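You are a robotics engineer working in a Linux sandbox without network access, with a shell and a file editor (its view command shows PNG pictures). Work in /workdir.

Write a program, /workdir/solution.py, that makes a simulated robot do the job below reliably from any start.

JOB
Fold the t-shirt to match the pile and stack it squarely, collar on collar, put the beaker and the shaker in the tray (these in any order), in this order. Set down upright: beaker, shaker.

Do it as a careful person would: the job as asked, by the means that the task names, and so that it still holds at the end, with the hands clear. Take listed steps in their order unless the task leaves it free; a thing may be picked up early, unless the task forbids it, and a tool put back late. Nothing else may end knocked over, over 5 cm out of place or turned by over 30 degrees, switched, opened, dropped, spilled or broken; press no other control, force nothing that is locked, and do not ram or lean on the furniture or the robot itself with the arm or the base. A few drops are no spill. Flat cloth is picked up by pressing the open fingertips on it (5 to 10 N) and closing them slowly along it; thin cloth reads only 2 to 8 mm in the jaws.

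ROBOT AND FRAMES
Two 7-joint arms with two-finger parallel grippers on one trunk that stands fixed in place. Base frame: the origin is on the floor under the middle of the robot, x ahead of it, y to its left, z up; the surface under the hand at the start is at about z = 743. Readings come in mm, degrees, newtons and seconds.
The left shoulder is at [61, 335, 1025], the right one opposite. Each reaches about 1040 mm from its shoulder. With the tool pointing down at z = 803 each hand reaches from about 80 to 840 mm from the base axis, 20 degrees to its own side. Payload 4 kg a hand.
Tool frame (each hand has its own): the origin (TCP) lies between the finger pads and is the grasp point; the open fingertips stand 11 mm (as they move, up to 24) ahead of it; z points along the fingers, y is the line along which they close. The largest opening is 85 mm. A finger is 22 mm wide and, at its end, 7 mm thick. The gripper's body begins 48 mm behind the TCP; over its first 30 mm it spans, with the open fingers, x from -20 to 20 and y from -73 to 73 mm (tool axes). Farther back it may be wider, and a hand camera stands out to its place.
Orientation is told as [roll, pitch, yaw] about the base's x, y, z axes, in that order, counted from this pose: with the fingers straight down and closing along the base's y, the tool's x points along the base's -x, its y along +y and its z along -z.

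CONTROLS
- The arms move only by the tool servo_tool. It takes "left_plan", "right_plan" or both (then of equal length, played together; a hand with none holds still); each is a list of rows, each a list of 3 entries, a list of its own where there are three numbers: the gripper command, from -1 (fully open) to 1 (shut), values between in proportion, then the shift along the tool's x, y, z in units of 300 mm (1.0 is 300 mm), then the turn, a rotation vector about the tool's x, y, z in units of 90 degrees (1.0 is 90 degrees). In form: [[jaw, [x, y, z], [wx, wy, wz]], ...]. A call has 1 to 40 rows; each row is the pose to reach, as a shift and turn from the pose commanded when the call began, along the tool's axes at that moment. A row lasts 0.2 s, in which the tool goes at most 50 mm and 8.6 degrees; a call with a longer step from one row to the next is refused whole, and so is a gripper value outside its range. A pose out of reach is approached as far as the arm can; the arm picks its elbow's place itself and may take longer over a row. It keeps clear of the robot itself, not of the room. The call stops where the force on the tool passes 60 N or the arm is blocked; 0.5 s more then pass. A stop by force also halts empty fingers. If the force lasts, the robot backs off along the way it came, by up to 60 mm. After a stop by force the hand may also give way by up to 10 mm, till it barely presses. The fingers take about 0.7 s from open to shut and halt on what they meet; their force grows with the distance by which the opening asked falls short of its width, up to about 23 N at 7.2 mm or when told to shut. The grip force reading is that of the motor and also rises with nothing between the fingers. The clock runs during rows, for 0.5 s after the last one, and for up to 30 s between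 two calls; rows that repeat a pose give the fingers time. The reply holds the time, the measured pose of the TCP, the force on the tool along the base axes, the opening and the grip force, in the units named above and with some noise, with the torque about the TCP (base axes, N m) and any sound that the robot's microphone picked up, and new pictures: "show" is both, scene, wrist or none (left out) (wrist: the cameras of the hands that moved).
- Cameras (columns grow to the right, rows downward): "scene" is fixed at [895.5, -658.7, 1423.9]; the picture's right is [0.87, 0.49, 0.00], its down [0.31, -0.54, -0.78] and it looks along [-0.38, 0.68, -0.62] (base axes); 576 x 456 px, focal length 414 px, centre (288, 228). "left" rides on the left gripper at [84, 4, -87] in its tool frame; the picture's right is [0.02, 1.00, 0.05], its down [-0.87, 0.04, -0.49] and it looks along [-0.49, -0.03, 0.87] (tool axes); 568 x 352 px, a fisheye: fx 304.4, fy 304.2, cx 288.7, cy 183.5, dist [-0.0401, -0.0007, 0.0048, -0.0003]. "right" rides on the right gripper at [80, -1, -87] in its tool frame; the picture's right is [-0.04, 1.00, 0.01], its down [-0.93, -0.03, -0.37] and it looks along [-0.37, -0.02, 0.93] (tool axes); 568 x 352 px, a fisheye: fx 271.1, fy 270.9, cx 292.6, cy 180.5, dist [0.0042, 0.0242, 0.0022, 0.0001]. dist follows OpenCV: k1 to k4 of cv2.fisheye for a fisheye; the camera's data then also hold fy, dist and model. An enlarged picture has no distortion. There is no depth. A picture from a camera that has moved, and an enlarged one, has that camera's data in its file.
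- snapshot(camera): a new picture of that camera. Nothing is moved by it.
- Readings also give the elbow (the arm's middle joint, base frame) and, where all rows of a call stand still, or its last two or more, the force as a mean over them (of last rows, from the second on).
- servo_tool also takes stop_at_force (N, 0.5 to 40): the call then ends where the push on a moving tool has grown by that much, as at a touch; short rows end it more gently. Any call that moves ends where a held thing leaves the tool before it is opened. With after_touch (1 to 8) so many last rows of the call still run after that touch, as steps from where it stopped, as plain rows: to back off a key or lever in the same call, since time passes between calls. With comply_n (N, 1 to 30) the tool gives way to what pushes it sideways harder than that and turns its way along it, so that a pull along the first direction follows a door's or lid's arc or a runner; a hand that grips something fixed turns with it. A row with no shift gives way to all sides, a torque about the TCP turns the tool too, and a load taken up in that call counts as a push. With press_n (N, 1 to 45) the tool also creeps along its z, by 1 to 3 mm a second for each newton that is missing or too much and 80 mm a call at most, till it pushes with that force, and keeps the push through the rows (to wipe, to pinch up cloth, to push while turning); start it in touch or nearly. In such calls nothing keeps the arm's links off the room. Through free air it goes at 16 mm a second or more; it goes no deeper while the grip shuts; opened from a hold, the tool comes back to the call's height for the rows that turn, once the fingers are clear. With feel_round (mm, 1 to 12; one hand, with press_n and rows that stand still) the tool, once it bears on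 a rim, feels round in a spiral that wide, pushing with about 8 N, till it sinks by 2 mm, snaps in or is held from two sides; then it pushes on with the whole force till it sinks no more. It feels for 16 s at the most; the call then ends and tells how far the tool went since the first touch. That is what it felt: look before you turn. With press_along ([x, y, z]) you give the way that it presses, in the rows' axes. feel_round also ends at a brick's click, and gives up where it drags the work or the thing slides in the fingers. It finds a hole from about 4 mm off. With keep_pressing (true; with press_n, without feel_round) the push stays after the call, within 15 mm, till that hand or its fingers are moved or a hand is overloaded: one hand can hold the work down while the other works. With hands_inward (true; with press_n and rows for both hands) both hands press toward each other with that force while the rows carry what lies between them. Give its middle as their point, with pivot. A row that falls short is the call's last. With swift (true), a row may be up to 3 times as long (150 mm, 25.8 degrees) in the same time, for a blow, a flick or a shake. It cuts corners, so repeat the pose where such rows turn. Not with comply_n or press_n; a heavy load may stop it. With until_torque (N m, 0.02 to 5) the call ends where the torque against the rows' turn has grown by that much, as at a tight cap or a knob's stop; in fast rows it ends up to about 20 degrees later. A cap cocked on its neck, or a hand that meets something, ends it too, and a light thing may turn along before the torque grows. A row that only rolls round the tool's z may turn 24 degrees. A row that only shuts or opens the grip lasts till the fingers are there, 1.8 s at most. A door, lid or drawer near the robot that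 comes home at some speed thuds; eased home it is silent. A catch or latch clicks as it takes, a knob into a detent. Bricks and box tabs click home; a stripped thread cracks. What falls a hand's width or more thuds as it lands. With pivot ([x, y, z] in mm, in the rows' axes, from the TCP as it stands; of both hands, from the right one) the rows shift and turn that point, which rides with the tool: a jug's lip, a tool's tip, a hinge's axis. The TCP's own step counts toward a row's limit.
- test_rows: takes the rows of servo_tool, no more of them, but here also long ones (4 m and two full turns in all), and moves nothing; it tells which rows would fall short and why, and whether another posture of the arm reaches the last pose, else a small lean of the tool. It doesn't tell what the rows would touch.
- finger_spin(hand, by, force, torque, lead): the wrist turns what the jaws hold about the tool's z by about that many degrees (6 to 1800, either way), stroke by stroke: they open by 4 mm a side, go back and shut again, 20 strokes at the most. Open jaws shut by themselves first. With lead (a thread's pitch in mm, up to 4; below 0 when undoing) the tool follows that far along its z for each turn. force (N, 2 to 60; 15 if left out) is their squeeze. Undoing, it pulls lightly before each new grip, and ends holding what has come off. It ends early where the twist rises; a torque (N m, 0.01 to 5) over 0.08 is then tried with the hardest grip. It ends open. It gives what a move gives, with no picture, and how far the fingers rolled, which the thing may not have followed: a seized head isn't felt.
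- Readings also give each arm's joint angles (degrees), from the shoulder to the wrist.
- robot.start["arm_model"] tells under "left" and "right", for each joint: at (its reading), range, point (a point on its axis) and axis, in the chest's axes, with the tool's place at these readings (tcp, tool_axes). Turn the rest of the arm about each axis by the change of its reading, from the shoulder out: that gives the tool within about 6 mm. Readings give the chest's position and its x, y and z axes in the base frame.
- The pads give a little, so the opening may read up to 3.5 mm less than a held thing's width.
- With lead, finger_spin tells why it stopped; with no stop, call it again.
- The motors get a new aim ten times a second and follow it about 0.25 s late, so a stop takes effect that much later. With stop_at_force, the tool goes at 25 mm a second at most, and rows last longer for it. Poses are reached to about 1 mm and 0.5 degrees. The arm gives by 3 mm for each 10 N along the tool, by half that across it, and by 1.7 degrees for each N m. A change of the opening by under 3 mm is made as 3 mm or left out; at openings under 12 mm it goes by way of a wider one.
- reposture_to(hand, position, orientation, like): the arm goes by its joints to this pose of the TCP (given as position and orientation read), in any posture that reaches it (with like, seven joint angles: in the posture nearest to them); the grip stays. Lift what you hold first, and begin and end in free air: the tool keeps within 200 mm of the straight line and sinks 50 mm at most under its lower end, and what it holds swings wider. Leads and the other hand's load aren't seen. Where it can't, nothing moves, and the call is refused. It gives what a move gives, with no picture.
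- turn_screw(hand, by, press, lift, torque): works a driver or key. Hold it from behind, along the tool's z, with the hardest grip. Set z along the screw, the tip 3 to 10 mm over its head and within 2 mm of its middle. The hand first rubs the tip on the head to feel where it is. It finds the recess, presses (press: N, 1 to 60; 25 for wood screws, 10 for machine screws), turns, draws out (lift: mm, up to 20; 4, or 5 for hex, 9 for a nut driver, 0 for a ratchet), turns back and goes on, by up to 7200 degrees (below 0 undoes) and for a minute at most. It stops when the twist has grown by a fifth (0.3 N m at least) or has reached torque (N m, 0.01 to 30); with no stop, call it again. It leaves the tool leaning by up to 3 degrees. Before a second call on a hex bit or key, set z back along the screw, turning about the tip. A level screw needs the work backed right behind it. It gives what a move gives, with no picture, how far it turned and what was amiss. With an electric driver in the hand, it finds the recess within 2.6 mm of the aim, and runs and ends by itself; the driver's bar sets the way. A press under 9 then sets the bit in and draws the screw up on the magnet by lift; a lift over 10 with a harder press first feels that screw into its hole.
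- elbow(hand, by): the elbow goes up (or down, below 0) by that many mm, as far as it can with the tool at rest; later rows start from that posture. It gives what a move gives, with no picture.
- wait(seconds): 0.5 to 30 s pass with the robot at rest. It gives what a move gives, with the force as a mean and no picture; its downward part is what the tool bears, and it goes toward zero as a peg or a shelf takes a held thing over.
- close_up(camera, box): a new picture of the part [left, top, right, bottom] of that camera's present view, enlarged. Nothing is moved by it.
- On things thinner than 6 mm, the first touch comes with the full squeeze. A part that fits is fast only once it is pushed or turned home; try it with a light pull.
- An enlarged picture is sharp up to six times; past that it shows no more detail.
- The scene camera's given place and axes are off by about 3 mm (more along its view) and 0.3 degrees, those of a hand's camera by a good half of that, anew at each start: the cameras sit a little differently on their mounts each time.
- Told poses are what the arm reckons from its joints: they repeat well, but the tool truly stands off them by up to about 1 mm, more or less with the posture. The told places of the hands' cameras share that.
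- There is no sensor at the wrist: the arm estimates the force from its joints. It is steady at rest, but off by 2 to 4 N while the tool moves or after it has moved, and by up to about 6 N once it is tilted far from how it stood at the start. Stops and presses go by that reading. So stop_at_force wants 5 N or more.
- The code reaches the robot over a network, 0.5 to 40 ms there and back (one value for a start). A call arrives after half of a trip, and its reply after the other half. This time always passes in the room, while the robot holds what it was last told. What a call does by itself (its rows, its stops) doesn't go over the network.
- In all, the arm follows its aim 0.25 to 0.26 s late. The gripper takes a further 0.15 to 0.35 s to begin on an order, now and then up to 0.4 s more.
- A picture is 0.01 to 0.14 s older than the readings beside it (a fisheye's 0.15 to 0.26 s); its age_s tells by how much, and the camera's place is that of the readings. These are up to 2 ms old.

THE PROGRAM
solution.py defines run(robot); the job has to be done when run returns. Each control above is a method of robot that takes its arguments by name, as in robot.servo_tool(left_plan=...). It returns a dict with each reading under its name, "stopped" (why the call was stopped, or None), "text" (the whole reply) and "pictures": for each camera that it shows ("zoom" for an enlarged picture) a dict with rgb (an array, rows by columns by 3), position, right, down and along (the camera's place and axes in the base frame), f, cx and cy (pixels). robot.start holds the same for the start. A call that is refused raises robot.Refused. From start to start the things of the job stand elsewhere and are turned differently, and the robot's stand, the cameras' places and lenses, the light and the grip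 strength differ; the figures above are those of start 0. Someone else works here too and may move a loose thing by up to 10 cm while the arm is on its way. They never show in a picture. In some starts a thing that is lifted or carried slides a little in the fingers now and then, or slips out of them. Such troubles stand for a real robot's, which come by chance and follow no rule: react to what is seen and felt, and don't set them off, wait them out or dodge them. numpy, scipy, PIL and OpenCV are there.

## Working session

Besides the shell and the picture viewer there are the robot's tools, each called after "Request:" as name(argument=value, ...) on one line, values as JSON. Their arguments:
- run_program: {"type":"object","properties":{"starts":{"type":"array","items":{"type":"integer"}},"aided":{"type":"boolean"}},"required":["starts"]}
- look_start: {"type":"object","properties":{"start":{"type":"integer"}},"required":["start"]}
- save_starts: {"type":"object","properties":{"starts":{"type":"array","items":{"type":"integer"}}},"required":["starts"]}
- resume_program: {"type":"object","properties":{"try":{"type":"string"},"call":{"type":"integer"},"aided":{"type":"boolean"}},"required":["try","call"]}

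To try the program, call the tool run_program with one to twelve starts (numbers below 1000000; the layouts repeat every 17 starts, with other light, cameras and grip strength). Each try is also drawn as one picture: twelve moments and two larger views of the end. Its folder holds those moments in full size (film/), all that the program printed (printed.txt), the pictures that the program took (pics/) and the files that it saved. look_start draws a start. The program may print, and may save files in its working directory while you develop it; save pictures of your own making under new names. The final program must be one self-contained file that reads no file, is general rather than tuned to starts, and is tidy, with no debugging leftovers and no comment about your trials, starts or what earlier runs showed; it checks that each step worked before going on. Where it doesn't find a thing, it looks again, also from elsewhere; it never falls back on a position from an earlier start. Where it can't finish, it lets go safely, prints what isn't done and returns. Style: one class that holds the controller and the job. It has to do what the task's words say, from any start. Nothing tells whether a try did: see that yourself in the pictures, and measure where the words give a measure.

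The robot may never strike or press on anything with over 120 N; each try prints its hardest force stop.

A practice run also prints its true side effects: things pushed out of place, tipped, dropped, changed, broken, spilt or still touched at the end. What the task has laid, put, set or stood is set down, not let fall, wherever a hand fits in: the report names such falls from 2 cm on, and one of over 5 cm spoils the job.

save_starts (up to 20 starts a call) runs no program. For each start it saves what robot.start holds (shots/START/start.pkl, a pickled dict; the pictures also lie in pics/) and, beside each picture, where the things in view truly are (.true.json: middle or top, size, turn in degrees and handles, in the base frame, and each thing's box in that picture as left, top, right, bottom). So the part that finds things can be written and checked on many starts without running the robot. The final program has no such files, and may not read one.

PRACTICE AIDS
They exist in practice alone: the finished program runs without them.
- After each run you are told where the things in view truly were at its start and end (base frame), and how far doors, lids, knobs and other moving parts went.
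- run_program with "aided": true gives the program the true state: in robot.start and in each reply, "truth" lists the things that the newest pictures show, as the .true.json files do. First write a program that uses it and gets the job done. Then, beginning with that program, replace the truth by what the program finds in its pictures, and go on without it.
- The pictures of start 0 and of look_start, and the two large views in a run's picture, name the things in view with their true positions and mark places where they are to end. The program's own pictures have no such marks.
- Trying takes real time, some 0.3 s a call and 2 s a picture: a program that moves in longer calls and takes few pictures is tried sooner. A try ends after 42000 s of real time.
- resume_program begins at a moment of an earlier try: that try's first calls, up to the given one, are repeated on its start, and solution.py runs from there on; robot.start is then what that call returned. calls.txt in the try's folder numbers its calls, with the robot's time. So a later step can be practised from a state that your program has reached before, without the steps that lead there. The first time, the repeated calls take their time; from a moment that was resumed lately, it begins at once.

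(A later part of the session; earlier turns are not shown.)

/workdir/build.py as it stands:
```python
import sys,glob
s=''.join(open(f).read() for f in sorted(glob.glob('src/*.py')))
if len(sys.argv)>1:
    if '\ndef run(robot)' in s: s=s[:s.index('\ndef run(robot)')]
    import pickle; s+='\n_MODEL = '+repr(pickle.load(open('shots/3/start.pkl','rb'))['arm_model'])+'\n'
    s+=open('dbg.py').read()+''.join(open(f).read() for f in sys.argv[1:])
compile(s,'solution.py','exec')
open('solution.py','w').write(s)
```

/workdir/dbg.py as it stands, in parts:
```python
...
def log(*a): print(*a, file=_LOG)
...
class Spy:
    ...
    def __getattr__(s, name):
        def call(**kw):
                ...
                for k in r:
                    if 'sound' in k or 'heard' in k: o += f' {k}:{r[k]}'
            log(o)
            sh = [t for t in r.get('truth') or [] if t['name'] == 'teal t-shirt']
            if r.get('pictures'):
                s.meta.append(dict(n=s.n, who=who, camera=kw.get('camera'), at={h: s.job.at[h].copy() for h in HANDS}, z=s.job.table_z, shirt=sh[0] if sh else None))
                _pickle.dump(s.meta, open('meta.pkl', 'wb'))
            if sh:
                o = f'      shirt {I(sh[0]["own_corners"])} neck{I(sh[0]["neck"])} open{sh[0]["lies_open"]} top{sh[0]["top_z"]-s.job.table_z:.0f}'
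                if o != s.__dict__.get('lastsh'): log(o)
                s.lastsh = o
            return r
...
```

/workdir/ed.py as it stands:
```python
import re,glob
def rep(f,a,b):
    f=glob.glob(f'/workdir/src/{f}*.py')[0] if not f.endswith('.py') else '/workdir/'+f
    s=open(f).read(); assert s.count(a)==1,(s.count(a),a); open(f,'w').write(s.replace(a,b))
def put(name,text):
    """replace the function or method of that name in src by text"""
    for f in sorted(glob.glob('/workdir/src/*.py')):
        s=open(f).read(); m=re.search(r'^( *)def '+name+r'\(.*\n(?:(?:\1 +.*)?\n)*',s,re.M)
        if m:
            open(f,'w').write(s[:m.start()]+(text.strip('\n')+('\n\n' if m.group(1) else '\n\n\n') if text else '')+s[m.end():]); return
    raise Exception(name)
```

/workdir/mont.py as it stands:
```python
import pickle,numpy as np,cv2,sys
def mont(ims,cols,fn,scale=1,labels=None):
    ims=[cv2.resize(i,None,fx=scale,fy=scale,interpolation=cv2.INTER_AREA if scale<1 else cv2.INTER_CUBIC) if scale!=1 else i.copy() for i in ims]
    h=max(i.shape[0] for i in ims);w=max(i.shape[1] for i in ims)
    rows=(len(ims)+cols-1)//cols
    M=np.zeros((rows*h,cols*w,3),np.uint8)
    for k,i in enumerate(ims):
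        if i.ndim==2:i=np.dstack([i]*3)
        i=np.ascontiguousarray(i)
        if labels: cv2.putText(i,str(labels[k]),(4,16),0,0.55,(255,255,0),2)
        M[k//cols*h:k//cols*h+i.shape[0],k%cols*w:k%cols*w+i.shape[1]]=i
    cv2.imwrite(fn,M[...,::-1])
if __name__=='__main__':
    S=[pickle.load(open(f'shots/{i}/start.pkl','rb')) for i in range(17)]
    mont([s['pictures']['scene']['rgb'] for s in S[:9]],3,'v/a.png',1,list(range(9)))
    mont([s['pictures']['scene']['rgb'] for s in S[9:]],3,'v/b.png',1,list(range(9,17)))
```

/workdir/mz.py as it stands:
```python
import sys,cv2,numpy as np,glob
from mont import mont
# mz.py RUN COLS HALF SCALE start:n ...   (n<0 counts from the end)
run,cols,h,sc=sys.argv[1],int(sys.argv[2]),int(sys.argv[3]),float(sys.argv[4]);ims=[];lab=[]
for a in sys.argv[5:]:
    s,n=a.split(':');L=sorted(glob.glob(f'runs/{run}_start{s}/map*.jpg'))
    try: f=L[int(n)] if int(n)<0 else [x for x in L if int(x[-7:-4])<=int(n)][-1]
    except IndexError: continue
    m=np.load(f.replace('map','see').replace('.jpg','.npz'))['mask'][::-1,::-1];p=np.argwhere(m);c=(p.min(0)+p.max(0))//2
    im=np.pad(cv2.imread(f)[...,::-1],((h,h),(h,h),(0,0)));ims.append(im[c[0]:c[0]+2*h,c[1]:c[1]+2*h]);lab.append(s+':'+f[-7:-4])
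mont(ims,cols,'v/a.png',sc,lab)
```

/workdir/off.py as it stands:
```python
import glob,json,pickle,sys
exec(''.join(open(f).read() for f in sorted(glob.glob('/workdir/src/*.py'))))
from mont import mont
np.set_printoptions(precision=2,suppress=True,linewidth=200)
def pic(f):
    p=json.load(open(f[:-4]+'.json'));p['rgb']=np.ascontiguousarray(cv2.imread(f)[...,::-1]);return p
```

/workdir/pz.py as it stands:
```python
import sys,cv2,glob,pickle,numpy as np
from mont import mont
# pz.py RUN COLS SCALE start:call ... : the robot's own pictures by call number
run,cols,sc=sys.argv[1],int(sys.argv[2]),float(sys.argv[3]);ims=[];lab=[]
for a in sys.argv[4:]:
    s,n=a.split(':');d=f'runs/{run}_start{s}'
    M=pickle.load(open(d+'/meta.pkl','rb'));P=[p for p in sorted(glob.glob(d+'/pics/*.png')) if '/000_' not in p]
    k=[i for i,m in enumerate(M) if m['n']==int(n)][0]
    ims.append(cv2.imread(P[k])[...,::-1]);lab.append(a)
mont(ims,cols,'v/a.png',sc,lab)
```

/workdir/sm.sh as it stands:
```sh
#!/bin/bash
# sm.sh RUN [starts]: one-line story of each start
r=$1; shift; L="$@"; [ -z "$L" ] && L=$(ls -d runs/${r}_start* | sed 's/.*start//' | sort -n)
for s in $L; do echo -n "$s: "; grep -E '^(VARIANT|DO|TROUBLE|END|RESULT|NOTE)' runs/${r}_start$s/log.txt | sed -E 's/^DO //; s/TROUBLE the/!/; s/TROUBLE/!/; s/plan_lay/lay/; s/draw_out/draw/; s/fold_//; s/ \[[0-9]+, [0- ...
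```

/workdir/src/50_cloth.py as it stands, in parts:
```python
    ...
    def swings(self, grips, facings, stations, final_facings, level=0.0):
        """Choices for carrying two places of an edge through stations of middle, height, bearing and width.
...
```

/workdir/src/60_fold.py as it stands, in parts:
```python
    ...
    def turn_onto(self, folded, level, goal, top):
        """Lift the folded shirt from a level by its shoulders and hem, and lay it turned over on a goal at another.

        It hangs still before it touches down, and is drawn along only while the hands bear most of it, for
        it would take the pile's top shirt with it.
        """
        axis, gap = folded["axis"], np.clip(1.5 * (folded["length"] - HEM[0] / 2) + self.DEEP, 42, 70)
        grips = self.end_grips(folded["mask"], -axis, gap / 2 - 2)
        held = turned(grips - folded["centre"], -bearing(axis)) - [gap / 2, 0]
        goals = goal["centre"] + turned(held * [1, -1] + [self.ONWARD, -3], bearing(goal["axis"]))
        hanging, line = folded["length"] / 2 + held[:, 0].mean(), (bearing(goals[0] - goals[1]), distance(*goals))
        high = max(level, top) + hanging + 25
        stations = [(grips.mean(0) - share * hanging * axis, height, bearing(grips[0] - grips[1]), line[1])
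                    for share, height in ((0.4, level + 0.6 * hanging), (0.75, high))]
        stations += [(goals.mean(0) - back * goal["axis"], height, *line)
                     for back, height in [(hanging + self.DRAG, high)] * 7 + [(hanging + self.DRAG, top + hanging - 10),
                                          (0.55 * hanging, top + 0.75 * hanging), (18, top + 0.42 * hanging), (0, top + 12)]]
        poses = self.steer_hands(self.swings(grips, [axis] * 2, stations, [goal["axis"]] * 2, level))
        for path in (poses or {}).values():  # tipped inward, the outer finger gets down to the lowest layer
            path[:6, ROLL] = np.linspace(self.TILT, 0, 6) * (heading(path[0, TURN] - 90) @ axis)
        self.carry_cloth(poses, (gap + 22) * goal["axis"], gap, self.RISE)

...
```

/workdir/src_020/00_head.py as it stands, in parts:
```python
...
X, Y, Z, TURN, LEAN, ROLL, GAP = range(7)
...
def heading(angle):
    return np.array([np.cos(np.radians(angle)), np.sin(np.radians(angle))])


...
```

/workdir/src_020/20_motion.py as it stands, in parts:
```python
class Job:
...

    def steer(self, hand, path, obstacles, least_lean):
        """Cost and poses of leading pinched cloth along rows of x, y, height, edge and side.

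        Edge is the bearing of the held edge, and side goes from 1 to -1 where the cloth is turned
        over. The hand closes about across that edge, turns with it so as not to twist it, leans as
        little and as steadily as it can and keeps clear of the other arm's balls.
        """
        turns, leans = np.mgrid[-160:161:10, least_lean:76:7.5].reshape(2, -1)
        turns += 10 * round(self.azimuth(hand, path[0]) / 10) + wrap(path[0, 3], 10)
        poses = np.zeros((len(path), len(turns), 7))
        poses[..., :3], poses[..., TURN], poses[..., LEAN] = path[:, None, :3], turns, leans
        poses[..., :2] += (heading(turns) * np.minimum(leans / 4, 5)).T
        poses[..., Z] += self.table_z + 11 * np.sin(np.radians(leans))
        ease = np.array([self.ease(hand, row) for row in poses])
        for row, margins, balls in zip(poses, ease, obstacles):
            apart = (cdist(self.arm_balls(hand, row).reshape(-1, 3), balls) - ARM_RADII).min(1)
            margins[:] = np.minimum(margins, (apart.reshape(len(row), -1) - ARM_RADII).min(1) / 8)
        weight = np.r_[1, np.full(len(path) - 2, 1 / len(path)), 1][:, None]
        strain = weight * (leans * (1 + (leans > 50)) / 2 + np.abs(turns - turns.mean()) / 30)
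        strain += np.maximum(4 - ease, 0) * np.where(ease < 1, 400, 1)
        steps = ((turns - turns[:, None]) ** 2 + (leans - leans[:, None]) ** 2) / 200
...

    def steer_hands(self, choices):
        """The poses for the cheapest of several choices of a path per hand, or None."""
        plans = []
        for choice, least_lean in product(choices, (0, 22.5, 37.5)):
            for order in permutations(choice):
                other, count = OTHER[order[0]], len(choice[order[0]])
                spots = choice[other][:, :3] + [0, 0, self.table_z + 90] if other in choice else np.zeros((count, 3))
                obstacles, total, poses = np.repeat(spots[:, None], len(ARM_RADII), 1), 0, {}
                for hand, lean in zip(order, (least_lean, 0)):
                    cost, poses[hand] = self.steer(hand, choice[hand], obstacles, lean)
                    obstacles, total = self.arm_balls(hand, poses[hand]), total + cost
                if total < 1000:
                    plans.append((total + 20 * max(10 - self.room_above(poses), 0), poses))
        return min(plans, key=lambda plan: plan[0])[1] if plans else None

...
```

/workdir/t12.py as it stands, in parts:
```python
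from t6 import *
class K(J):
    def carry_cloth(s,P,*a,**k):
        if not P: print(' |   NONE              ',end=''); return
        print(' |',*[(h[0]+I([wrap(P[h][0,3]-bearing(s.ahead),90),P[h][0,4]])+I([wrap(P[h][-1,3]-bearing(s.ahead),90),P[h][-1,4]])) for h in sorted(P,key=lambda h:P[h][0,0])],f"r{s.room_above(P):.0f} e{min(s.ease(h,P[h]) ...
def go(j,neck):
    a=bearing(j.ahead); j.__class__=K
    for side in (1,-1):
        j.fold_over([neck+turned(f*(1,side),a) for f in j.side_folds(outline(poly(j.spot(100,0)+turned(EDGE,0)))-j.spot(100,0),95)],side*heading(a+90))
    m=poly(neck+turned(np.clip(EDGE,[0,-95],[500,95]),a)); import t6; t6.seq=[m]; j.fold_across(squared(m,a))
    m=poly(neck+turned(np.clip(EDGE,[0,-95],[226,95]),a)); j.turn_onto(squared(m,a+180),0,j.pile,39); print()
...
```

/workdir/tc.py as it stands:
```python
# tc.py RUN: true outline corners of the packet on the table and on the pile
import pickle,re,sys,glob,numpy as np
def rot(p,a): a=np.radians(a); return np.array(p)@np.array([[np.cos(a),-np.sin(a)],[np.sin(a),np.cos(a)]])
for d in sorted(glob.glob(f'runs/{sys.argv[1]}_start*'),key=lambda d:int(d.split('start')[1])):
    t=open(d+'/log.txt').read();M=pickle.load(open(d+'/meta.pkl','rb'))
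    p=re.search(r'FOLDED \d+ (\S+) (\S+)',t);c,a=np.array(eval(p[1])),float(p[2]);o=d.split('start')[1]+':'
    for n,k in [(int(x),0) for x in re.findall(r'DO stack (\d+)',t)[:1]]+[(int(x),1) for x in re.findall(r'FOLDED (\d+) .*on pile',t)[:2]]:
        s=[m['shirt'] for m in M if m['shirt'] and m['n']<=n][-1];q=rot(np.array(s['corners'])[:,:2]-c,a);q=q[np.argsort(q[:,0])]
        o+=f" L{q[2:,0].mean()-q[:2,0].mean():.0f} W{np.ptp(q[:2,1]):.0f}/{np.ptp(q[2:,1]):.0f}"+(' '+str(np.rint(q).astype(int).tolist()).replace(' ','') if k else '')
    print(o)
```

```bash
cd /workdir && cat > p.py <<'E'
from ed import *
rep('20',"def steer(self, hand, path, obstacles, least_lean):","def steer(self, hand, path, obstacles, least_lean, tilt):")
rep('20',"""        little and as steadily as it can and keeps clear of the other arm's balls.
""","""        little and as steadily as it can and keeps clear of the other arm's balls. At first its fingers
        are tipped along their closing line toward the tilt, a level vector in degrees.
""")
rep('20',"""        poses[..., :2] += (heading(turns) * np.minimum(leans / 4, 5)).T
""","""        poses[..., ROLL] = np.outer(np.maximum(1 - np.arange(len(path)) / 4, 0), tilt @ heading(turns + 90))
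        poses[..., :2] += (heading(turns) * np.minimum(leans / 4, 5)).T
""")
rep('20',"def steer_hands(self, choices):","def steer_hands(self, choices, tilt=(0, 0)):")
rep('20',"obstacles, lean)\n","obstacles, lean, tilt)\n")
rep('60','''        poses = self.steer_hands(self.swings(grips, [axis] * 2, stations, [goal["axis"]] * 2, level))
        for path in (poses or {}).values():  # tipped inward, the outer finger gets down to the lowest layer
            path[:6, ROLL] = np.linspace(self.TILT, 0, 6) * (heading(path[0, TURN] - 90) @ axis)
''','''        choices = self.swings(grips, [axis] * 2, stations, [goal["axis"]] * 2, level)
        # With the fingers tipped inward, the outer one gets down to the lowest layer.
        poses = self.steer_hands(choices, -self.TILT * axis) or self.steer_hands(choices, -5 * axis)
''')
E
python p.py; sed -i 's/TILT=13/TILT=11/' t6.py e6.py; sed -i 's/P\[h\]\[0,4\]\])+I/P[h][0,4],P[h][0,5]])+I/; s/for side in (1,-1):/for side in (1,-1)*(len(os.environ.get("ALL",""))):/; s/^from t6 import \*/from t6 import *\nimport os/' t12.py; cat > par.sh <<'E'
#!/bin/bash
# par.sh script: dry run over all layouts in parallel
for g in "0 1 2" "3 4 5" "6 7 8" "9 10 11" "12 13" "14 16 15"; do python $1 $g > /tmp/o_${g// /_}.txt 2>&1 & done; wait; cat /tmp/o_*.txt; rm /tmp/o_*.txt
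E
chmod +x par.sh; ./par.sh t12.py | cut -d'|' -f1,3
```

```text
0  | l[-20,0,-10][20,0] r[0,0,11][0,0] r36 e5 
1  | l[0,15,11][0,15] r[0,0,11][0,0] r23 e6 
2  | r[10,0,11][-10,0] l[0,15,11][10,15] r24 e4 
12 | l[0,0,-11][0,0] r[0,0,11][0,0] r36 e1 
13 | r[10,0,11][-10,0] l[-10,0,-11][10,0] r36 e6 
14 | l[0,15,11][0,15] r[0,0,11][0,0] r23 e5 
16 | l[0,15,11][0,22] r[0,0,11][0,0] r23 e5 
15 | l[0,15,11][0,15] r[0,0,11][0,0] r23 e3 
3  | r[10,0,11][-10,0] l[0,15,11][10,22] r28 e4 
4  | r[20,0,10][-20,0] l[0,22,11][0,30] r48 e4 
5  | l[-9,22,11][21,38] r[1,0,11][1,0] r44 e5 
6  | r[10,0,11][-10,0] l[0,15,11][10,15] r24 e3 
7  | l[0,15,11][0,15] r[0,0,11][0,0] r23 e2 
8  | l[0,15,11][0,15] r[0,0,11][0,0] r23 e5 
9  | l[-10,22,11][20,38] r[0,0,11][0,0] r44 e1 
10 | l[0,22,11][10,30] r[0,0,11][0,0] r39 e8 
11 | r[0,0,11][0,0] l[0,15,11][0,15] r23 e9 
```

```bash
cd /workdir && sed -i 's/ open{sh\[0\]\["lies_open"\]} top/ C{I(np.array(sh[0]["corners"])[:,:2])} top/' dbg.py && python build.py base.py e6.py && python -c "import solution" && python t6.py 1 | tail -c 60
```

```text
26,38] r61 | _onto l[-84,15][-84,15] r[-84,0][-84,0] r23 6s
```

Request:
run_program(starts=[17,1,3,4,22,6,7,9,10,13,14,16], aided=true)

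```text
start 17: the program ran to its end; ended at 543 s after 250 calls; force stops 0; side effects: none; picture: runs/021_start17/film.png
truly, at the start (base frame, mm): teal t-shirt middle [475.0, 452.0, 776.0], its own corners (two of the hem, then the upper outer ends) [[474.0, 404.0, 744.0], [449.0, 466.0, 744.0], [413.0, 526.0, 744.0], [535.0, 402.0, 744.0]], the middle of its top edge [453.0, 483.0, 795.0], 18% lying open; beaker middle [627.0, 324.0, 773.0], turned -146.0 degrees; tray top [701.0, -247.0, 748.0], turned -99.0 degrees; shaker middle [686.0, 497.0, 779.0], turned -111.0 degrees; folded teal t-shirt middle [482.0, -285.0, 774.0], turned -84.0 degrees; folded teal t-shirt middle [494.0, -278.0, 753.0], turned -87.0 degrees
truly, at the end (base frame, mm): teal t-shirt middle [474.0, -288.0, 798.0], its own corners (two of the hem, then the upper outer ends) [[565.0, -229.0, 794.0], [550.0, -324.0, 798.0], [513.0, -261.0, 796.0], [482.0, -323.0, 796.0]], the middle of its top edge [574.0, -279.0, 792.0], 27% lying open; beaker middle [839.0, -347.0, 773.0], turned -163.0 degrees; tray top [701.0, -247.0, 748.0], turned -99.0 degrees; shaker middle [855.0, -222.0, 779.0], turned -150.0 degrees; folded teal t-shirt middle [482.0, -285.0, 774.0], turned -84.0 degrees; folded teal t-shirt middle [494.0, -278.0, 753.0], turned -87.0 degrees; tray middle [701.0, -247.0, 751.0], turned -99.0 degrees

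start 1: the program ran to its end; ended at 468 s after 220 calls; force stops 0; side effects: none; picture: runs/021_start1/film.png
truly, at the start (base frame, mm): teal t-shirt middle [473.0, 432.0, 777.0], its own corners (two of the hem, then the upper outer ends) [[442.0, 395.0, 745.0], [461.0, 459.0, 745.0], [468.0, 529.0, 745.0], [489.0, 356.0, 744.0]], the middle of its top edge [474.0, 470.0, 795.0], 18% lying open; beaker middle [609.0, 349.0, 771.0], turned 33.0 degrees; tray top [759.0, -273.0, 748.0], turned -65.0 degrees; shaker middle [740.0, 248.0, 782.0], turned 101.0 degrees; folded teal t-shirt middle [545.0, -305.0, 774.0], turned -81.0 degrees; folded teal t-shirt middle [554.0, -299.0, 753.0], turned -84.0 degrees
truly, at the end (base frame, mm): teal t-shirt middle [533.0, -315.0, 796.0], its own corners (two of the hem, then the upper outer ends) [[635.0, -254.0, 797.0], [649.0, -334.0, 795.0], [529.0, -281.0, 803.0], [550.0, -340.0, 800.0]], the middle of its top edge [626.0, -300.0, 791.0], 28% lying open; beaker middle [894.0, -224.0, 771.0], turned 22.0 degrees; tray top [759.0, -273.0, 748.0], turned -65.0 degrees; shaker middle [887.0, -403.0, 782.0], turned 62.0 degrees; folded teal t-shirt middle [545.0, -305.0, 774.0], turned -81.0 degrees; folded teal t-shirt middle [554.0, -299.0, 753.0], turned -84.0 degrees; tray middle [759.0, -273.0, 751.0], turned -65.0 degrees

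start 3: the program ran to its end; ended at 618 s after 276 calls; force stops 0; side effects: none; picture: runs/021_start3/film.png
truly, at the start (base frame, mm): teal t-shirt middle [455.0, 174.0, 777.0], its own corners (two of the hem, then the upper outer ends) [[425.0, 136.0, 745.0], [442.0, 200.0, 745.0], [449.0, 270.0, 745.0], [473.0, 98.0, 744.0]], the middle of its top edge [456.0, 212.0, 795.0], 18% lying open; beaker middle [641.0, 331.0, 772.0], turned 57.0 degrees; tray top [661.0, -432.0, 748.0], turned -72.0 degrees; shaker middle [621.0, 55.0, 780.0], turned -51.0 degrees; folded teal t-shirt middle [438.0, -470.0, 774.0], turned -89.0 degrees; folded teal t-shirt middle [448.0, -465.0, 753.0], turned -92.0 degrees
truly, at the end (base frame, mm): teal t-shirt middle [435.0, -483.0, 799.0], its own corners (two of the hem, then the upper outer ends) [[535.0, -446.0, 800.0], [551.0, -488.0, 799.0], [438.0, -446.0, 801.0], [440.0, -458.0, 792.0]], the middle of its top edge [521.0, -467.0, 794.0], 26% lying open; beaker middle [804.0, -415.0, 772.0], turned 46.0 degrees; tray top [661.0, -432.0, 748.0], turned -72.0 degrees; shaker middle [809.0, -556.0, 780.0], turned -82.0 degrees; folded teal t-shirt middle [438.0, -470.0, 774.0], turned -89.0 degrees; folded teal t-shirt middle [448.0, -465.0, 753.0], turned -92.0 degrees; tray middle [661.0, -432.0, 751.0], turned -72.0 degrees

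start 4: the program ran to its end; ended at 479 s after 217 calls; force stops 0; side effects: none; picture: runs/021_start4/film.png
truly, at the start (base frame, mm): teal t-shirt middle [533.0, 222.0, 774.0], its own corners (two of the hem, then the upper outer ends) [[512.0, 178.0, 742.0], [514.0, 245.0, 742.0], [505.0, 314.0, 742.0], [567.0, 152.0, 742.0]], the middle of its top edge [525.0, 259.0, 793.0], 18% lying open; beaker middle [756.0, 92.0, 769.0], turned 60.0 degrees; tray top [545.0, -509.0, 745.0], turned -112.0 degrees; shaker middle [669.0, -2.0, 778.0], turned -35.0 degrees; folded teal t-shirt middle [348.0, -492.0, 772.0], turned -103.0 degrees; folded teal t-shirt middle [358.0, -492.0, 751.0], turned -105.0 degrees; tray middle [545.0, -509.0, 748.0], turned -112.0 degrees
truly, at the end (base frame, mm): teal t-shirt middle [362.0, -501.0, 795.0], its own corners (two of the hem, then the upper outer ends) [[459.0, -482.0, 790.0], [429.0, -556.0, 794.0], [337.0, -533.0, 797.0], [363.0, -492.0, 794.0]], the middle of its top edge [451.0, -529.0, 790.0], 27% lying open; beaker middle [737.0, -527.0, 769.0], turned 29.0 degrees; tray top [545.0, -509.0, 745.0], turned -112.0 degrees; shaker middle [656.0, -639.0, 778.0], turned -75.0 degrees; folded teal t-shirt middle [348.0, -492.0, 772.0], turned -103.0 degrees; folded teal t-shirt middle [358.0, -492.0, 751.0], turned -105.0 degrees; tray middle [545.0, -509.0, 748.0], turned -112.0 degrees

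start 22: the program ran to its end; ended at 606 s after 271 calls; force stops 0; side effects: none; picture: runs/021_start22/film.png
truly, at the start (base frame, mm): teal t-shirt middle [579.0, 180.0, 778.0], its own corners (two of the hem, then the upper outer ends) [[563.0, 134.0, 746.0], [558.0, 201.0, 746.0], [541.0, 269.0, 746.0], [621.0, 114.0, 745.0]], the middle of its top edge [567.0, 216.0, 796.0], 18% lying open; beaker middle [752.0, 394.0, 770.0], turned 89.0 degrees; tray top [766.0, -434.0, 749.0], turned -96.0 degrees; shaker middle [701.0, 236.0, 780.0], turned 171.0 degrees; folded teal t-shirt middle [569.0, -484.0, 775.0], turned -90.0 degrees; folded teal t-shirt middle [579.0, -481.0, 754.0], turned -93.0 degrees; tray middle [766.0, -434.0, 752.0], turned -96.0 degrees
truly, at the end (base frame, mm): teal t-shirt middle [575.0, -485.0, 800.0], its own corners (two of the hem, then the upper outer ends) [[666.0, -425.0, 795.0], [666.0, -531.0, 795.0], [579.0, -453.0, 803.0], [582.0, -443.0, 795.0]], the middle of its top edge [673.0, -503.0, 806.0], 26% lying open; beaker middle [911.0, -427.0, 770.0], turned 30.0 degrees; tray top [766.0, -434.0, 749.0], turned -96.0 degrees; shaker middle [839.0, -607.0, 780.0], turned 80.0 degrees; folded teal t-shirt middle [569.0, -484.0, 775.0], turned -90.0 degrees; folded teal t-shirt middle [579.0, -481.0, 754.0], turned -93.0 degrees; tray middle [766.0, -434.0, 752.0], turned -96.0 degrees

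start 6: the program ran to its end; ended at 602 s after 270 calls; force stops 0; side effects: none; picture: runs/021_start6/film.png
truly, at the start (base frame, mm): teal t-shirt middle [556.0, 302.0, 772.0], its own corners (two of the hem, then the upper outer ends) [[521.0, 268.0, 740.0], [547.0, 329.0, 740.0], [564.0, 398.0, 740.0], [563.0, 224.0, 740.0]], the middle of its top edge [562.0, 339.0, 791.0], 18% lying open; beaker middle [715.0, 256.0, 766.0], turned -9.0 degrees; tray top [617.0, -420.0, 744.0], turned -102.0 degrees; shaker middle [659.0, 397.0, 776.0], turned 170.0 degrees; folded teal t-shirt middle [418.0, -400.0, 770.0], turned -95.0 degrees; folded teal t-shirt middle [428.0, -397.0, 749.0], turned -98.0 degrees
truly, at the end (base frame, mm): teal t-shirt middle [417.0, -412.0, 794.0], its own corners (two of the hem, then the upper outer ends) [[517.0, -352.0, 793.0], [523.0, -428.0, 796.0], [427.0, -374.0, 797.0], [437.0, -449.0, 790.0]], the middle of its top edge [512.0, -399.0, 792.0], 26% lying open; beaker middle [741.0, -538.0, 766.0], turned -59.0 degrees; tray top [617.0, -420.0, 744.0], turned -102.0 degrees; shaker middle [761.0, -414.0, 776.0], turned 110.0 degrees; folded teal t-shirt middle [418.0, -400.0, 770.0], turned -95.0 degrees; folded teal t-shirt middle [428.0, -397.0, 749.0], turned -98.0 degrees; tray middle [617.0, -420.0, 747.0], turned -102.0 degrees

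start 7: the program ran to its end; ended at 650 s after 356 calls; force stops 0; side effects: none; picture: runs/021_start7/film.png
truly, at the start (base frame, mm): teal t-shirt middle [377.0, 420.0, 778.0], its own corners (two of the hem, then the upper outer ends) [[368.0, 372.0, 746.0], [354.0, 437.0, 746.0], [329.0, 503.0, 746.0], [428.0, 360.0, 746.0]], the middle of its top edge [361.0, 454.0, 797.0], 19% lying open; beaker middle [536.0, 270.0, 775.0], turned 18.0 degrees; tray top [665.0, -284.0, 750.0], turned -75.0 degrees; shaker middle [641.0, 426.0, 781.0], turned 69.0 degrees; folded teal t-shirt middle [477.0, -355.0, 776.0], turned -78.0 degrees; folded teal t-shirt middle [488.0, -346.0, 755.0], turned -81.0 degrees
truly, at the end (base frame, mm): teal t-shirt middle [465.0, -371.0, 800.0], its own corners (two of the hem, then the upper outer ends) [[541.0, -305.0, 803.0], [537.0, -374.0, 795.0], [443.0, -339.0, 792.0], [485.0, -400.0, 795.0]], the middle of its top edge [546.0, -348.0, 792.0], 26% lying open; beaker middle [817.0, -371.0, 775.0], turned -31.0 degrees; tray top [665.0, -284.0, 750.0], turned -75.0 degrees; shaker middle [644.0, 434.0, 781.0], turned 68.0 degrees; folded teal t-shirt middle [477.0, -355.0, 776.0], turned -78.0 degrees; folded teal t-shirt middle [488.0, -346.0, 755.0], turned -81.0 degrees; tray middle [665.0, -284.0, 752.0], turned -75.0 degrees

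start 9: the program ran to its end; ended at 542 s after 247 calls; force stops 0; side effects: none; picture: runs/021_start9/film.png
truly, at the start (base frame, mm): teal t-shirt middle [448.0, 167.0, 764.0], its own corners (two of the hem, then the upper outer ends) [[442.0, 119.0, 733.0], [424.0, 183.0, 732.0], [394.0, 247.0, 733.0], [502.0, 111.0, 732.0]], the middle of its top edge [429.0, 200.0, 783.0], 18% lying open; beaker middle [526.0, 297.0, 757.0], turned 75.0 degrees; tray top [774.0, -459.0, 736.0], turned -75.0 degrees; shaker middle [607.0, 30.0, 768.0], turned 117.0 degrees; folded teal t-shirt middle [572.0, -479.0, 762.0], turned -78.0 degrees; folded teal t-shirt middle [582.0, -474.0, 741.0], turned -80.0 degrees
truly, at the end (base frame, mm): teal t-shirt middle [572.0, -487.0, 785.0], its own corners (two of the hem, then the upper outer ends) [[647.0, -429.0, 783.0], [666.0, -482.0, 789.0], [575.0, -456.0, 790.0], [617.0, -497.0, 785.0]], the middle of its top edge [674.0, -464.0, 785.0], 28% lying open; beaker middle [900.0, -377.0, 757.0], turned 54.0 degrees; tray top [774.0, -459.0, 736.0], turned -75.0 degrees; shaker middle [835.0, -624.0, 768.0], turned 62.0 degrees; folded teal t-shirt middle [572.0, -479.0, 762.0], turned -78.0 degrees; folded teal t-shirt middle [582.0, -474.0, 741.0], turned -80.0 degrees; tray middle [774.0, -459.0, 739.0], turned -75.0 degrees

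start 10: the program ran to its end; ended at 697 s after 341 calls; force stops 0; side effects: none; picture: runs/021_start10/film.png
truly, at the start (base frame, mm): teal t-shirt middle [489.0, 294.0, 769.0], its own corners (two of the hem, then the upper outer ends) [[472.0, 248.0, 737.0], [469.0, 314.0, 737.0], [454.0, 383.0, 738.0], [529.0, 227.0, 737.0]], the middle of its top edge [478.0, 330.0, 788.0], 18% lying open; beaker middle [685.0, 161.0, 762.0], turned 124.0 degrees; tray top [736.0, -396.0, 741.0], turned -92.0 degrees; shaker middle [556.0, 420.0, 775.0], turned -83.0 degrees; folded teal t-shirt middle [545.0, -409.0, 767.0], turned -83.0 degrees; folded teal t-shirt middle [556.0, -402.0, 746.0], turned -86.0 degrees; tray middle [736.0, -396.0, 744.0], turned -92.0 degrees
truly, at the end (base frame, mm): teal t-shirt middle [539.0, -417.0, 789.0], its own corners (two of the hem, then the upper outer ends) [[627.0, -365.0, 789.0], [648.0, -441.0, 786.0], [536.0, -386.0, 800.0], [546.0, -383.0, 785.0]], the middle of its top edge [622.0, -401.0, 783.0], 27% lying open; beaker middle [878.0, -491.0, 762.0], turned 88.0 degrees; tray top [736.0, -396.0, 741.0], turned -92.0 degrees; shaker middle [878.0, -370.0, 775.0], turned -130.0 degrees; folded teal t-shirt middle [545.0, -409.0, 767.0], turned -83.0 degrees; folded teal t-shirt middle [556.0, -402.0, 746.0], turned -86.0 degrees; tray middle [736.0, -396.0, 744.0], turned -92.0 degrees

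start 13: the program ran to its end; ended at 397 s after 174 calls; force stops 0; side effects: none; picture: runs/021_start13/film.png
truly, at the start (base frame, mm): teal t-shirt middle [424.0, 287.0, 777.0], its own corners (two of the hem, then the upper outer ends) [[399.0, 245.0, 745.0], [408.0, 311.0, 745.0], [406.0, 381.0, 746.0], [451.0, 213.0, 745.0]], the middle of its top edge [420.0, 324.0, 796.0], 19% lying open; beaker middle [611.0, 234.0, 772.0], turned 33.0 degrees; tray top [606.0, -349.0, 749.0], turned -94.0 degrees; shaker middle [674.0, 361.0, 780.0], turned -138.0 degrees; folded teal t-shirt middle [390.0, -325.0, 775.0], turned -89.0 degrees; folded teal t-shirt middle [403.0, -319.0, 754.0], turned -91.0 degrees; tray middle [606.0, -349.0, 751.0], turned -94.0 degrees
truly, at the end (base frame, mm): teal t-shirt middle [548.0, 27.0, 748.0], its own corners (two of the hem, then the upper outer ends) [[755.0, 206.0, 749.0], [764.0, -84.0, 752.0], [473.0, -151.0, 745.0], [440.0, 211.0, 745.0]], the middle of its top edge [368.0, 1.0, 746.0], 89% lying open; beaker middle [739.0, -461.0, 772.0], turned -13.0 degrees; tray top [606.0, -349.0, 749.0], turned -94.0 degrees; shaker middle [753.0, -334.0, 780.0], turned -159.0 degrees
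e Exception('time')
                                        ^^^^^^^^^^^^^^^^^^^^^^^
Exception: time

start 14: the program ran to its end; ended at 316 s after 149 calls; force stops 0; side effects: none; picture: runs/021_start14/film.png
truly, at the start (base frame, mm): teal t-shirt middle [412.0, 173.0, 782.0], its own corners (two of the hem, then the upper outer ends) [[406.0, 125.0, 750.0], [388.0, 189.0, 750.0], [356.0, 252.0, 750.0], [467.0, 118.0, 750.0]], the middle of its top edge [393.0, 206.0, 801.0], 19% lying open; beaker middle [445.0, 434.0, 775.0], turned 93.0 degrees; tray top [776.0, -359.0, 754.0], turned -62.0 degrees; shaker middle [626.0, 306.0, 788.0], turned -155.0 degrees; folded teal t-shirt middle [539.0, -346.0, 780.0], turned -72.0 degrees; folded teal t-shirt middle [549.0, -336.0, 759.0], turned -74.0 degrees; tray middle [776.0, -359.0, 756.0], turned -62.0 degrees
truly, at the end (base frame, mm): teal t-shirt middle [470.0, 83.0, 757.0], its own corners (two of the hem, then the upper outer ends) [[319.0, 311.0, 765.0], [602.0, 242.0, 760.0], [620.0, -79.0, 758.0], [569.0, 136.0, 760.0]], the middle of its top edge [490.0, -95.0, 750.0], 59% lying open; beaker middle [893.0, -262.0, 775.0], turned 39.0 degrees; tray top [776.0, -359.0, 754.0], turned -62.0 degrees; shaker middle [872.0, -508.0, 788.0], turned 155.0 degrees
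e Exception('time')
                                        ^^^^^^^^^^^^^^^^^^^^^^^
Exception: time

start 16: the program ran to its end; ended at 527 s after 246 calls; force stops 0; side effects: none; picture: runs/021_start16/film.png
truly, at the start (base frame, mm): teal t-shirt middle [399.0, 292.0, 774.0], its own corners (two of the hem, then the upper outer ends) [[366.0, 256.0, 742.0], [389.0, 319.0, 742.0], [401.0, 388.0, 742.0], [411.0, 215.0, 742.0]], the middle of its top edge [403.0, 330.0, 793.0], 18% lying open; beaker middle [608.0, 256.0, 771.0], turned 132.0 degrees; tray top [620.0, -410.0, 745.0], turned -82.0 degrees; shaker middle [530.0, 246.0, 780.0], turned -142.0 degrees; folded teal t-shirt middle [425.0, -431.0, 772.0], turned -82.0 degrees; folded teal t-shirt middle [436.0, -424.0, 751.0], turned -84.0 degrees
truly, at the end (base frame, mm): teal t-shirt middle [426.0, -438.0, 794.0], its own corners (two of the hem, then the upper outer ends) [[518.0, -394.0, 794.0], [528.0, -463.0, 792.0], [454.0, -397.0, 793.0], [447.0, -478.0, 793.0]], the middle of its top edge [526.0, -411.0, 795.0], 28% lying open; beaker middle [756.0, -379.0, 771.0], turned 132.0 degrees; tray top [620.0, -410.0, 745.0], turned -82.0 degrees; shaker middle [765.0, -507.0, 780.0], turned 148.0 degrees; folded teal t-shirt middle [425.0, -431.0, 772.0], turned -82.0 degrees; folded teal t-shirt middle [436.0, -424.0, 751.0], turned -84.0 degrees; tray middle [620.0, -410.0, 748.0], turned -82.0 degrees
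```

```bash
cd /workdir && ./sm.sh 021 | sed -E 's/RESULT[^;]*;//g' | cut -c1-700; python tc.py 021; cat > sp.py <<'E'
# sp.py RUN starts..: packet, then the looks at the stack
import re,subprocess,sys
a=[]
for s in sys.argv[2:]:
    t=open(f'/workdir/runs/{sys.argv[1]}_start{s}/log.txt').read()
    a.append([f'{s}:'+n for n in re.findall(r'DO stack (\d+)',t)[-1:]+re.findall(r'FOLDED (\d+) .*on pile',t)])
k=max(map(len,a));a=[(x+x[-1:]*k)[:k] for x in a]
subprocess.run(['python','mz.py',sys.argv[1],str(len(a)),'76',str(min(2.0,12.5/len(a)))]+[x[i] for i in range(k) for x in a])
E
python sp.py 021 17 1 3 4 22 6 7 9 10 16
```

```text
1: V 44 17 22;draw 72 -0.04;lay 102 0.4 H 0 1;lay 116 0.72 S 0 1;NOTE [6,8,18,15,2];sides 130 0.89;over 130;over 144;NOTE strip [444,195,93] True;across 158;stack 173 [227,196,91] -3 ;NOTE piled [221,195,92] [-24,-15] 22 False;END w3146;
3: V 44 17 8;draw 75 0.02;draw 101 0.23;NOTE [65,79,79,20,6];lay 126 0.52 H 0 -1;lay 126 0.52 H 90 -1;lay 141 0.52 S 0 1;NOTE [36,36,36,13,-5];lay 155 0.59 H 0 1;lay 169 0.74 S 0 1;NOTE [6,6,36,19,-1];sides 183 0.82;over 183;over 197;NOTE strip [440,190,94] True;across 211;stack 227 [227,189,93] -1 ;NOTE piled [223,205,88] [-14,-18] 28 False;END w3691;
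4: V 44 9 22;draw 73 0.0;lay 98 0.41 H 0 1;lay 112 0.64 S 0 1;NOTE [6,10,28,10,1];sides 126 0.83;over 126;over 140;NOTE strip [437,208,92] True;across 154;stack 169 [232,206,91] 3 ;NOTE piled [214,204,93] [-2,-10] 16 True;END w3053;
6: V 32 17 8;draw 93 0.02;lay 119 0.51 S 0 -1;NOTE [14,39,39,21,-1];lay 134 0.62 S 0 1;NOTE [12,32,32,13,2];lay 148 0.79 H 0 1;lay 164 0.83 S 0 1;NOTE [4,13,13,19,1];sides 178 0.87;over 178;over 192;NOTE strip [443,187,94] True;across 207;stack 223 [231,190,92] 3 ;NOTE piled [218,202,90] [-4,-11] 28 False;END w3334;
7: V 44 17 8;! shaker could not be gripped;draw 214 -0.0;lay 238 0.25 S 0 -1;lay 238 0.25 S 90 -1;lay 253 0.27 S 0 1;NOTE [11,20,35,19,10];sides 267 0.7;over 267;over 281;NOTE strip [444,199,90] True;across 295;stack 311 [233,193,90] 4 ;NOTE piled [223,209,86] [-15,-12] 37 False;END w3243;
9: V 32 9 22;draw 79 0.01;lay 103 0.32 S 0 -1;NOTE [26,40,40,13,4];lay 117 0.61 S 0 1;NOTE [17,17,27,12,-2];lay 131 0.71 H 0 1;lay 145 0.77 S 0 1;NOTE [8,8,23,21,-1];sides 159 0.85;over 159;over 173;NOTE strip [442,192,93] True;across 187;stack 201 [238,191,92] 0 ;NOTE piled [227,195,91] [11,-16] 22 False;END w3443;
10: V 32 17 8;! shaker did not get to its place;draw 170 0.01;lay 196 0.37 H 0 1;lay 210 0.7 S 0 1;NOTE [20,20,31,15,0];lay 224 0.6 H 0 1;lay 238 0.68 S 0 1;NOTE [6,7,47,14,0];sides 252 0.81;over 252;over 267;NOTE strip [437,185,95] True;across 281;stack 295 [233,186,92] -1 ;NOTE piled [214,190,94] [-1,-8] 16 True;END w3515;
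13: V 44 17 22;draw 79 -0.0;draw 105 0.31;lay 131 0.31 S 0 1;lay 131 0.31 S 90 1;NOTE [30,30,32,14,87];lay 145 0.63 H 0 1;lay 159 0.59 S 0 1;NOTE [30,30,47,8,7];END w2699;
14: V 32 9 22;draw 75 -0.04;draw 99 0.18;draw 124 0.18;END w2588;
16: V 32 9 22;draw 95 0.03;lay 121 0.46 H 0 1;lay 135 0.79 S 0 1;NOTE [4,10,20,20,1];sides 149 0.81;over 149;over 169;NOTE strip [442,199,94] True;across 183;stack 199 [238,201,90] 2 ;NOTE piled [216,197,92] [6,3] 20 False;END w3050;
17: V 32 17 8;draw 93 -0.03;lay 117 0.46 S 0 -1;NOTE [72,72,72,19,5];lay 132 0.57 H 0 1;lay 147 0.68 S 0 1;NOTE [4,14,39,19,0];sides 161 0.75;over 161;over 175;NOTE strip [438,188,94] True;across 189;stack 204 [237,191,91] 2 ;NOTE piled [212,198,93] [-1,-8] 14 True;END w3018;
22: V 44 17 8;draw 112 -0.03;lay 137 0.31 S 0 -1;lay 152 0.42 H 0 1;lay 166 0.56 S 0 1;NOTE [7,17,42,15,-12];sides 180 0.78;over 180;over 195;NOTE strip [445,185,92] True;across 209;stack 223 [238,192,90] -11 ;NOTE piled [215,187,93] [2,-7] 9 True;END w3221;
1: L196 W178/192 L203 W194/178 [[-107,82],[-101,-112],[93,88],[106,-91]] L202 W192/183 [[-105,81],[-98,-111],[93,89],[108,-94]]
3: L198 W186/178 L196 W176/161 [[-88,69],[-84,-107],[95,82],[125,-79]] L195 W176/167 [[-88,69],[-84,-107],[97,84],[122,-83]]
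4: L194 W195/182 L196 W185/176 [[-101,-102],[-91,83],[97,83],[102,-93]] L189 W188/167 [[-82,-91],[-64,96],[106,-96],[128,71]]
6: L199 W189/176 L191 W176/181 [[-96,65],[-76,-111],[91,94],[119,-87]] L192 W176/184 [[-96,65],[-75,-111],[92,96],[120,-89]]
7: L198 W167/192 L184 W196/170 [[-109,73],[-85,-123],[70,88],[104,-82]] L185 W195/173 [[-108,72],[-84,-123],[72,89],[107,-84]]
9: L208 W182/182 L196 W189/174 [[-100,77],[-89,-112],[91,85],[113,-89]] L196 W189/176 [[-100,77],[-89,-112],[90,86],[114,-89]]
10: L200 W173/175 L199 W176/177 [[-109,74],[-98,-102],[96,80],[96,-98]] L199 W176/179 [[-107,74],[-97,-102],[96,81],[98,-98]]
13:
14:
16: L205 W176/195 L192 W196/186 [[-97,88],[-84,-108],[98,95],[106,-90]] L192 W196/187 [[-97,88],[-84,-108],[98,95],[105,-91]]
17: L204 W167/185 L193 W183/175 [[-102,86],[-98,-97],[90,-87],[96,88]] L193 W183/177 [[-102,86],[-98,-97],[91,-88],[96,89]]
22: L207 W156/186 L193 W169/182 [[-96,-89],[-93,81],[99,89],[99,-93]] L184 W177/194 [[-94,-87],[-82,90],[91,98],[101,-95]]
```

View /workdir/v/a.png

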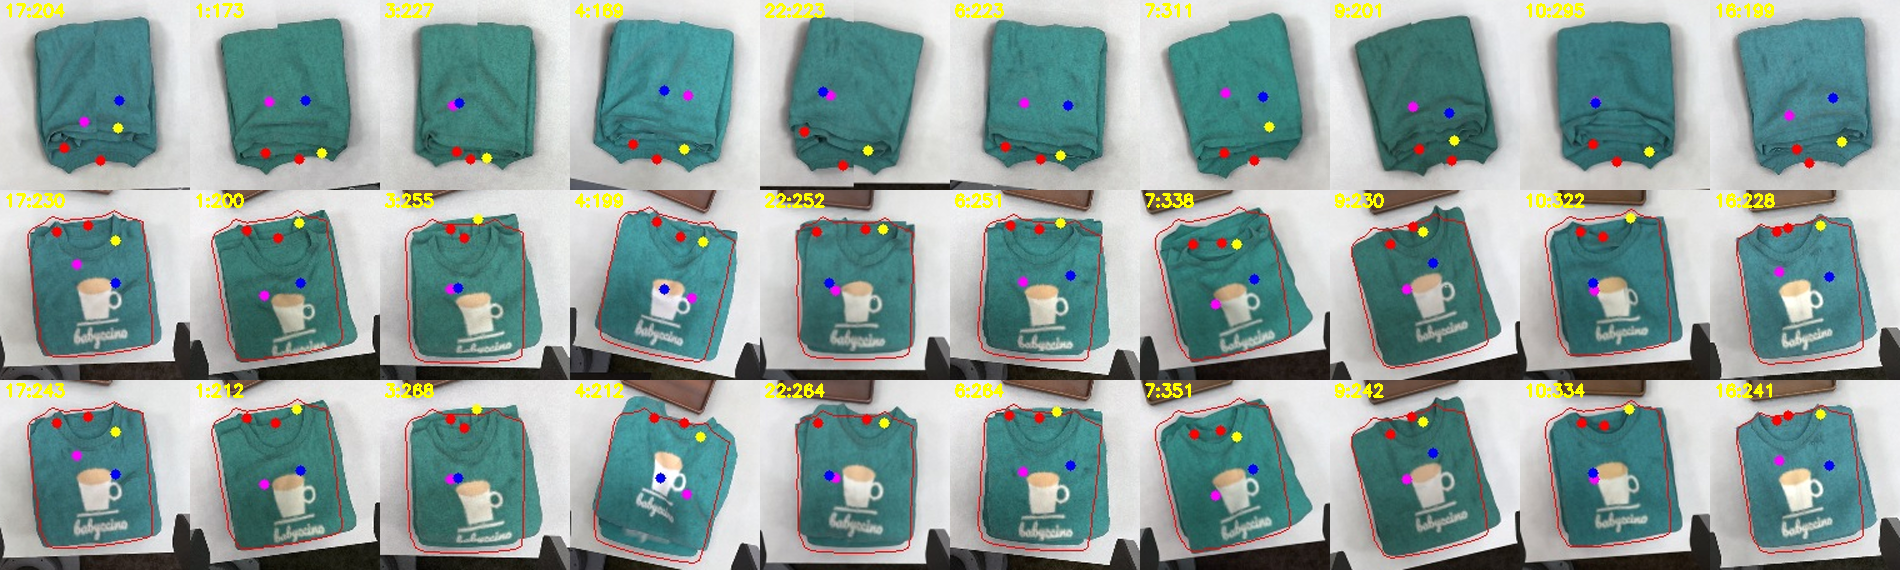

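```bash
cd /workdir && cat > sk.py <<'E'
# sk.py RUN: true corners in the hands' frame before/after the flip
import re,sys,glob,numpy as np
I=lambda v:str(np.rint(v).astype(int).tolist()).replace(' ','')
for d in sorted(glob.glob(f'runs/{sys.argv[1]}_start*'),key=lambda d:int(d.split('start')[1])):
    t=open(d+'/log.txt').read()
    if 'DO stack' not in t: continue
    t=t[t.index('DO stack'):];o=d.split('start')[1].ljust(3);L=t.split('\n');k=0
    for i,l in enumerate(L):
        m=re.match(r'#\d+ servo (pinch|follow)\S*turn_onto.* L(\S+) h(\S+) (\S+) g(\S+) .* R(\S+) h(\S+) (\S+) g(\S+)',l)
        c=m and re.search(r' C(\S+)',L[i+1])
        if c and k<3:
            a,b=np.array(eval(m[2])),np.array(eval(m[6]));y=(a-b)/np.linalg.norm(a-b);R=np.array([[y[1],-y[0]],y])
            q=(np.array(eval(c[1]))-(a+b)/2)@R.T;q=q[np.argsort(np.abs(q[:,0]))];q=np.vstack([p[np.argsort(-p[:,1])] for p in (q[:2],q[2:])]);k+=1
            o+=f' | {I(q)}'+(f' g{m[5]}/{m[9]}' if k>1 else '')+(f' {m[4]}{m[8]}' if k!=2 else f' h{m[3]}/{m[7]}')
    print(o)
E
python sk.py 021; python pz.py 021 4 0.8 $(for s in 6 7; do grep -E "snaps (let_go|let_go)" runs/021_start$s/log.txt | grep -E "turn_onto|let_go<let_go" | tail -8 | sed -E "s/^#([0-9]+).*/$s:\1/" | sed -n '1p;3p;5p;7p'; done)
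```

```text
1   | [[-25,90],[-20,-88],[169,97],[178,-95]] [-85,15,11][-85,0,11] | [[-5,90],[-3,-91],[154,92],[157,-101]] g8.0/8.4 h6.9/6.9 | [[4,96],[2,-99],[-143,90],[-138,-104]] g7.1/7.6 [-85,15,-1][-85,1,0]
3   | [[-17,98],[-23,-90],[182,90],[175,-88]] [-93,22,11][-93,0,11] | [[-5,91],[-8,-82],[171,78],[153,-100]] g7.3/8.0 h7.0/4.9 | [[-3,94],[11,-86],[-131,70],[-119,-106]] g6.6/7.7 [-92,30,-1][-92,0,0]
4   | [[-1,98],[8,-100],[138,93],[155,-90]] [-99,22,12][-88,-1,11] | [[2,97],[10,-95],[-132,87],[-138,-96]] g8.3/7.5 h57.4/54.9
6   | [[-19,96],[-16,-93],[188,86],[176,-90]] [-94,15,11][-84,0,11] | [[-10,87],[-1,-87],[171,79],[155,-96]] g7.5/8.0 h7.3/6.2 | [[3,98],[10,-94],[-145,70],[-125,-106]] g7.5/7.2 [-94,15,0][-103,1,0]
7   | [[-26,91],[-33,-77],[172,81],[160,-110]] [-79,15,11][-78,0,11] | [[3,93],[-12,-83],[156,74],[127,-121]] g8.1/9.6 h7.6/7.0 | [[1,96],[13,-97],[-147,66],[-104,-128]] g7.1/9.3 [-78,15,0][-78,0,-1]
9   | [[-31,92],[-23,-91],[175,99],[186,-83]] [-77,22,11][-77,0,11] | [[-6,94],[-4,-92],[160,89],[163,-93]] g7.6/8.4 h7.7/7.5 | [[0,96],[9,-94],[-141,87],[-137,-101]] g7.1/8.0 [-67,37,0][-77,0,-1]
10  | [[-22,93],[-26,-79],[179,88],[173,-88]] [-87,23,11][-87,0,11] | [[-7,89],[-32,-49],[164,85],[154,-92]] g7.9/8.5 h8.6/6.0 | [[4,97],[9,-92],[-155,78],[-141,-97]] g7.6/7.6 [-77,30,-1][-87,1,0]
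16  | [[-26,93],[-27,-84],[182,96],[175,-99]] [-83,15,11][-84,0,11] | [[-2,97],[-6,-83],[159,98],[154,-100]] g8.6/8.6 h7.9/6.4 | [[0,102],[8,-93],[-145,86],[-122,-106]] g8.2/8.2 [-73,15,-1][-83,0,0]
17  | [[-33,78],[-24,-90],[170,90],[179,-95]] [84,0,-11][-87,0,11] | [[3,94],[3,-96],[148,91],[156,-94]] g8.5/7.6 h6.7/6.0 | [[4,99],[8,-93],[-142,87],[-136,-93]] g8.1/7.1 [103,0,1][-86,1,0]
22  | [[-50,77],[-32,-86],[154,109],[175,-79]] [-101,30,11][-101,0,11] | [[-10,98],[-5,-93],[125,105],[144,-87]] g8.8/10.5 h10.7/6.3 | [[-1,107],[-1,-96],[-107,98],[-125,-74]] g8.0/9.1 [-81,45,0][-91,0,-1]
```

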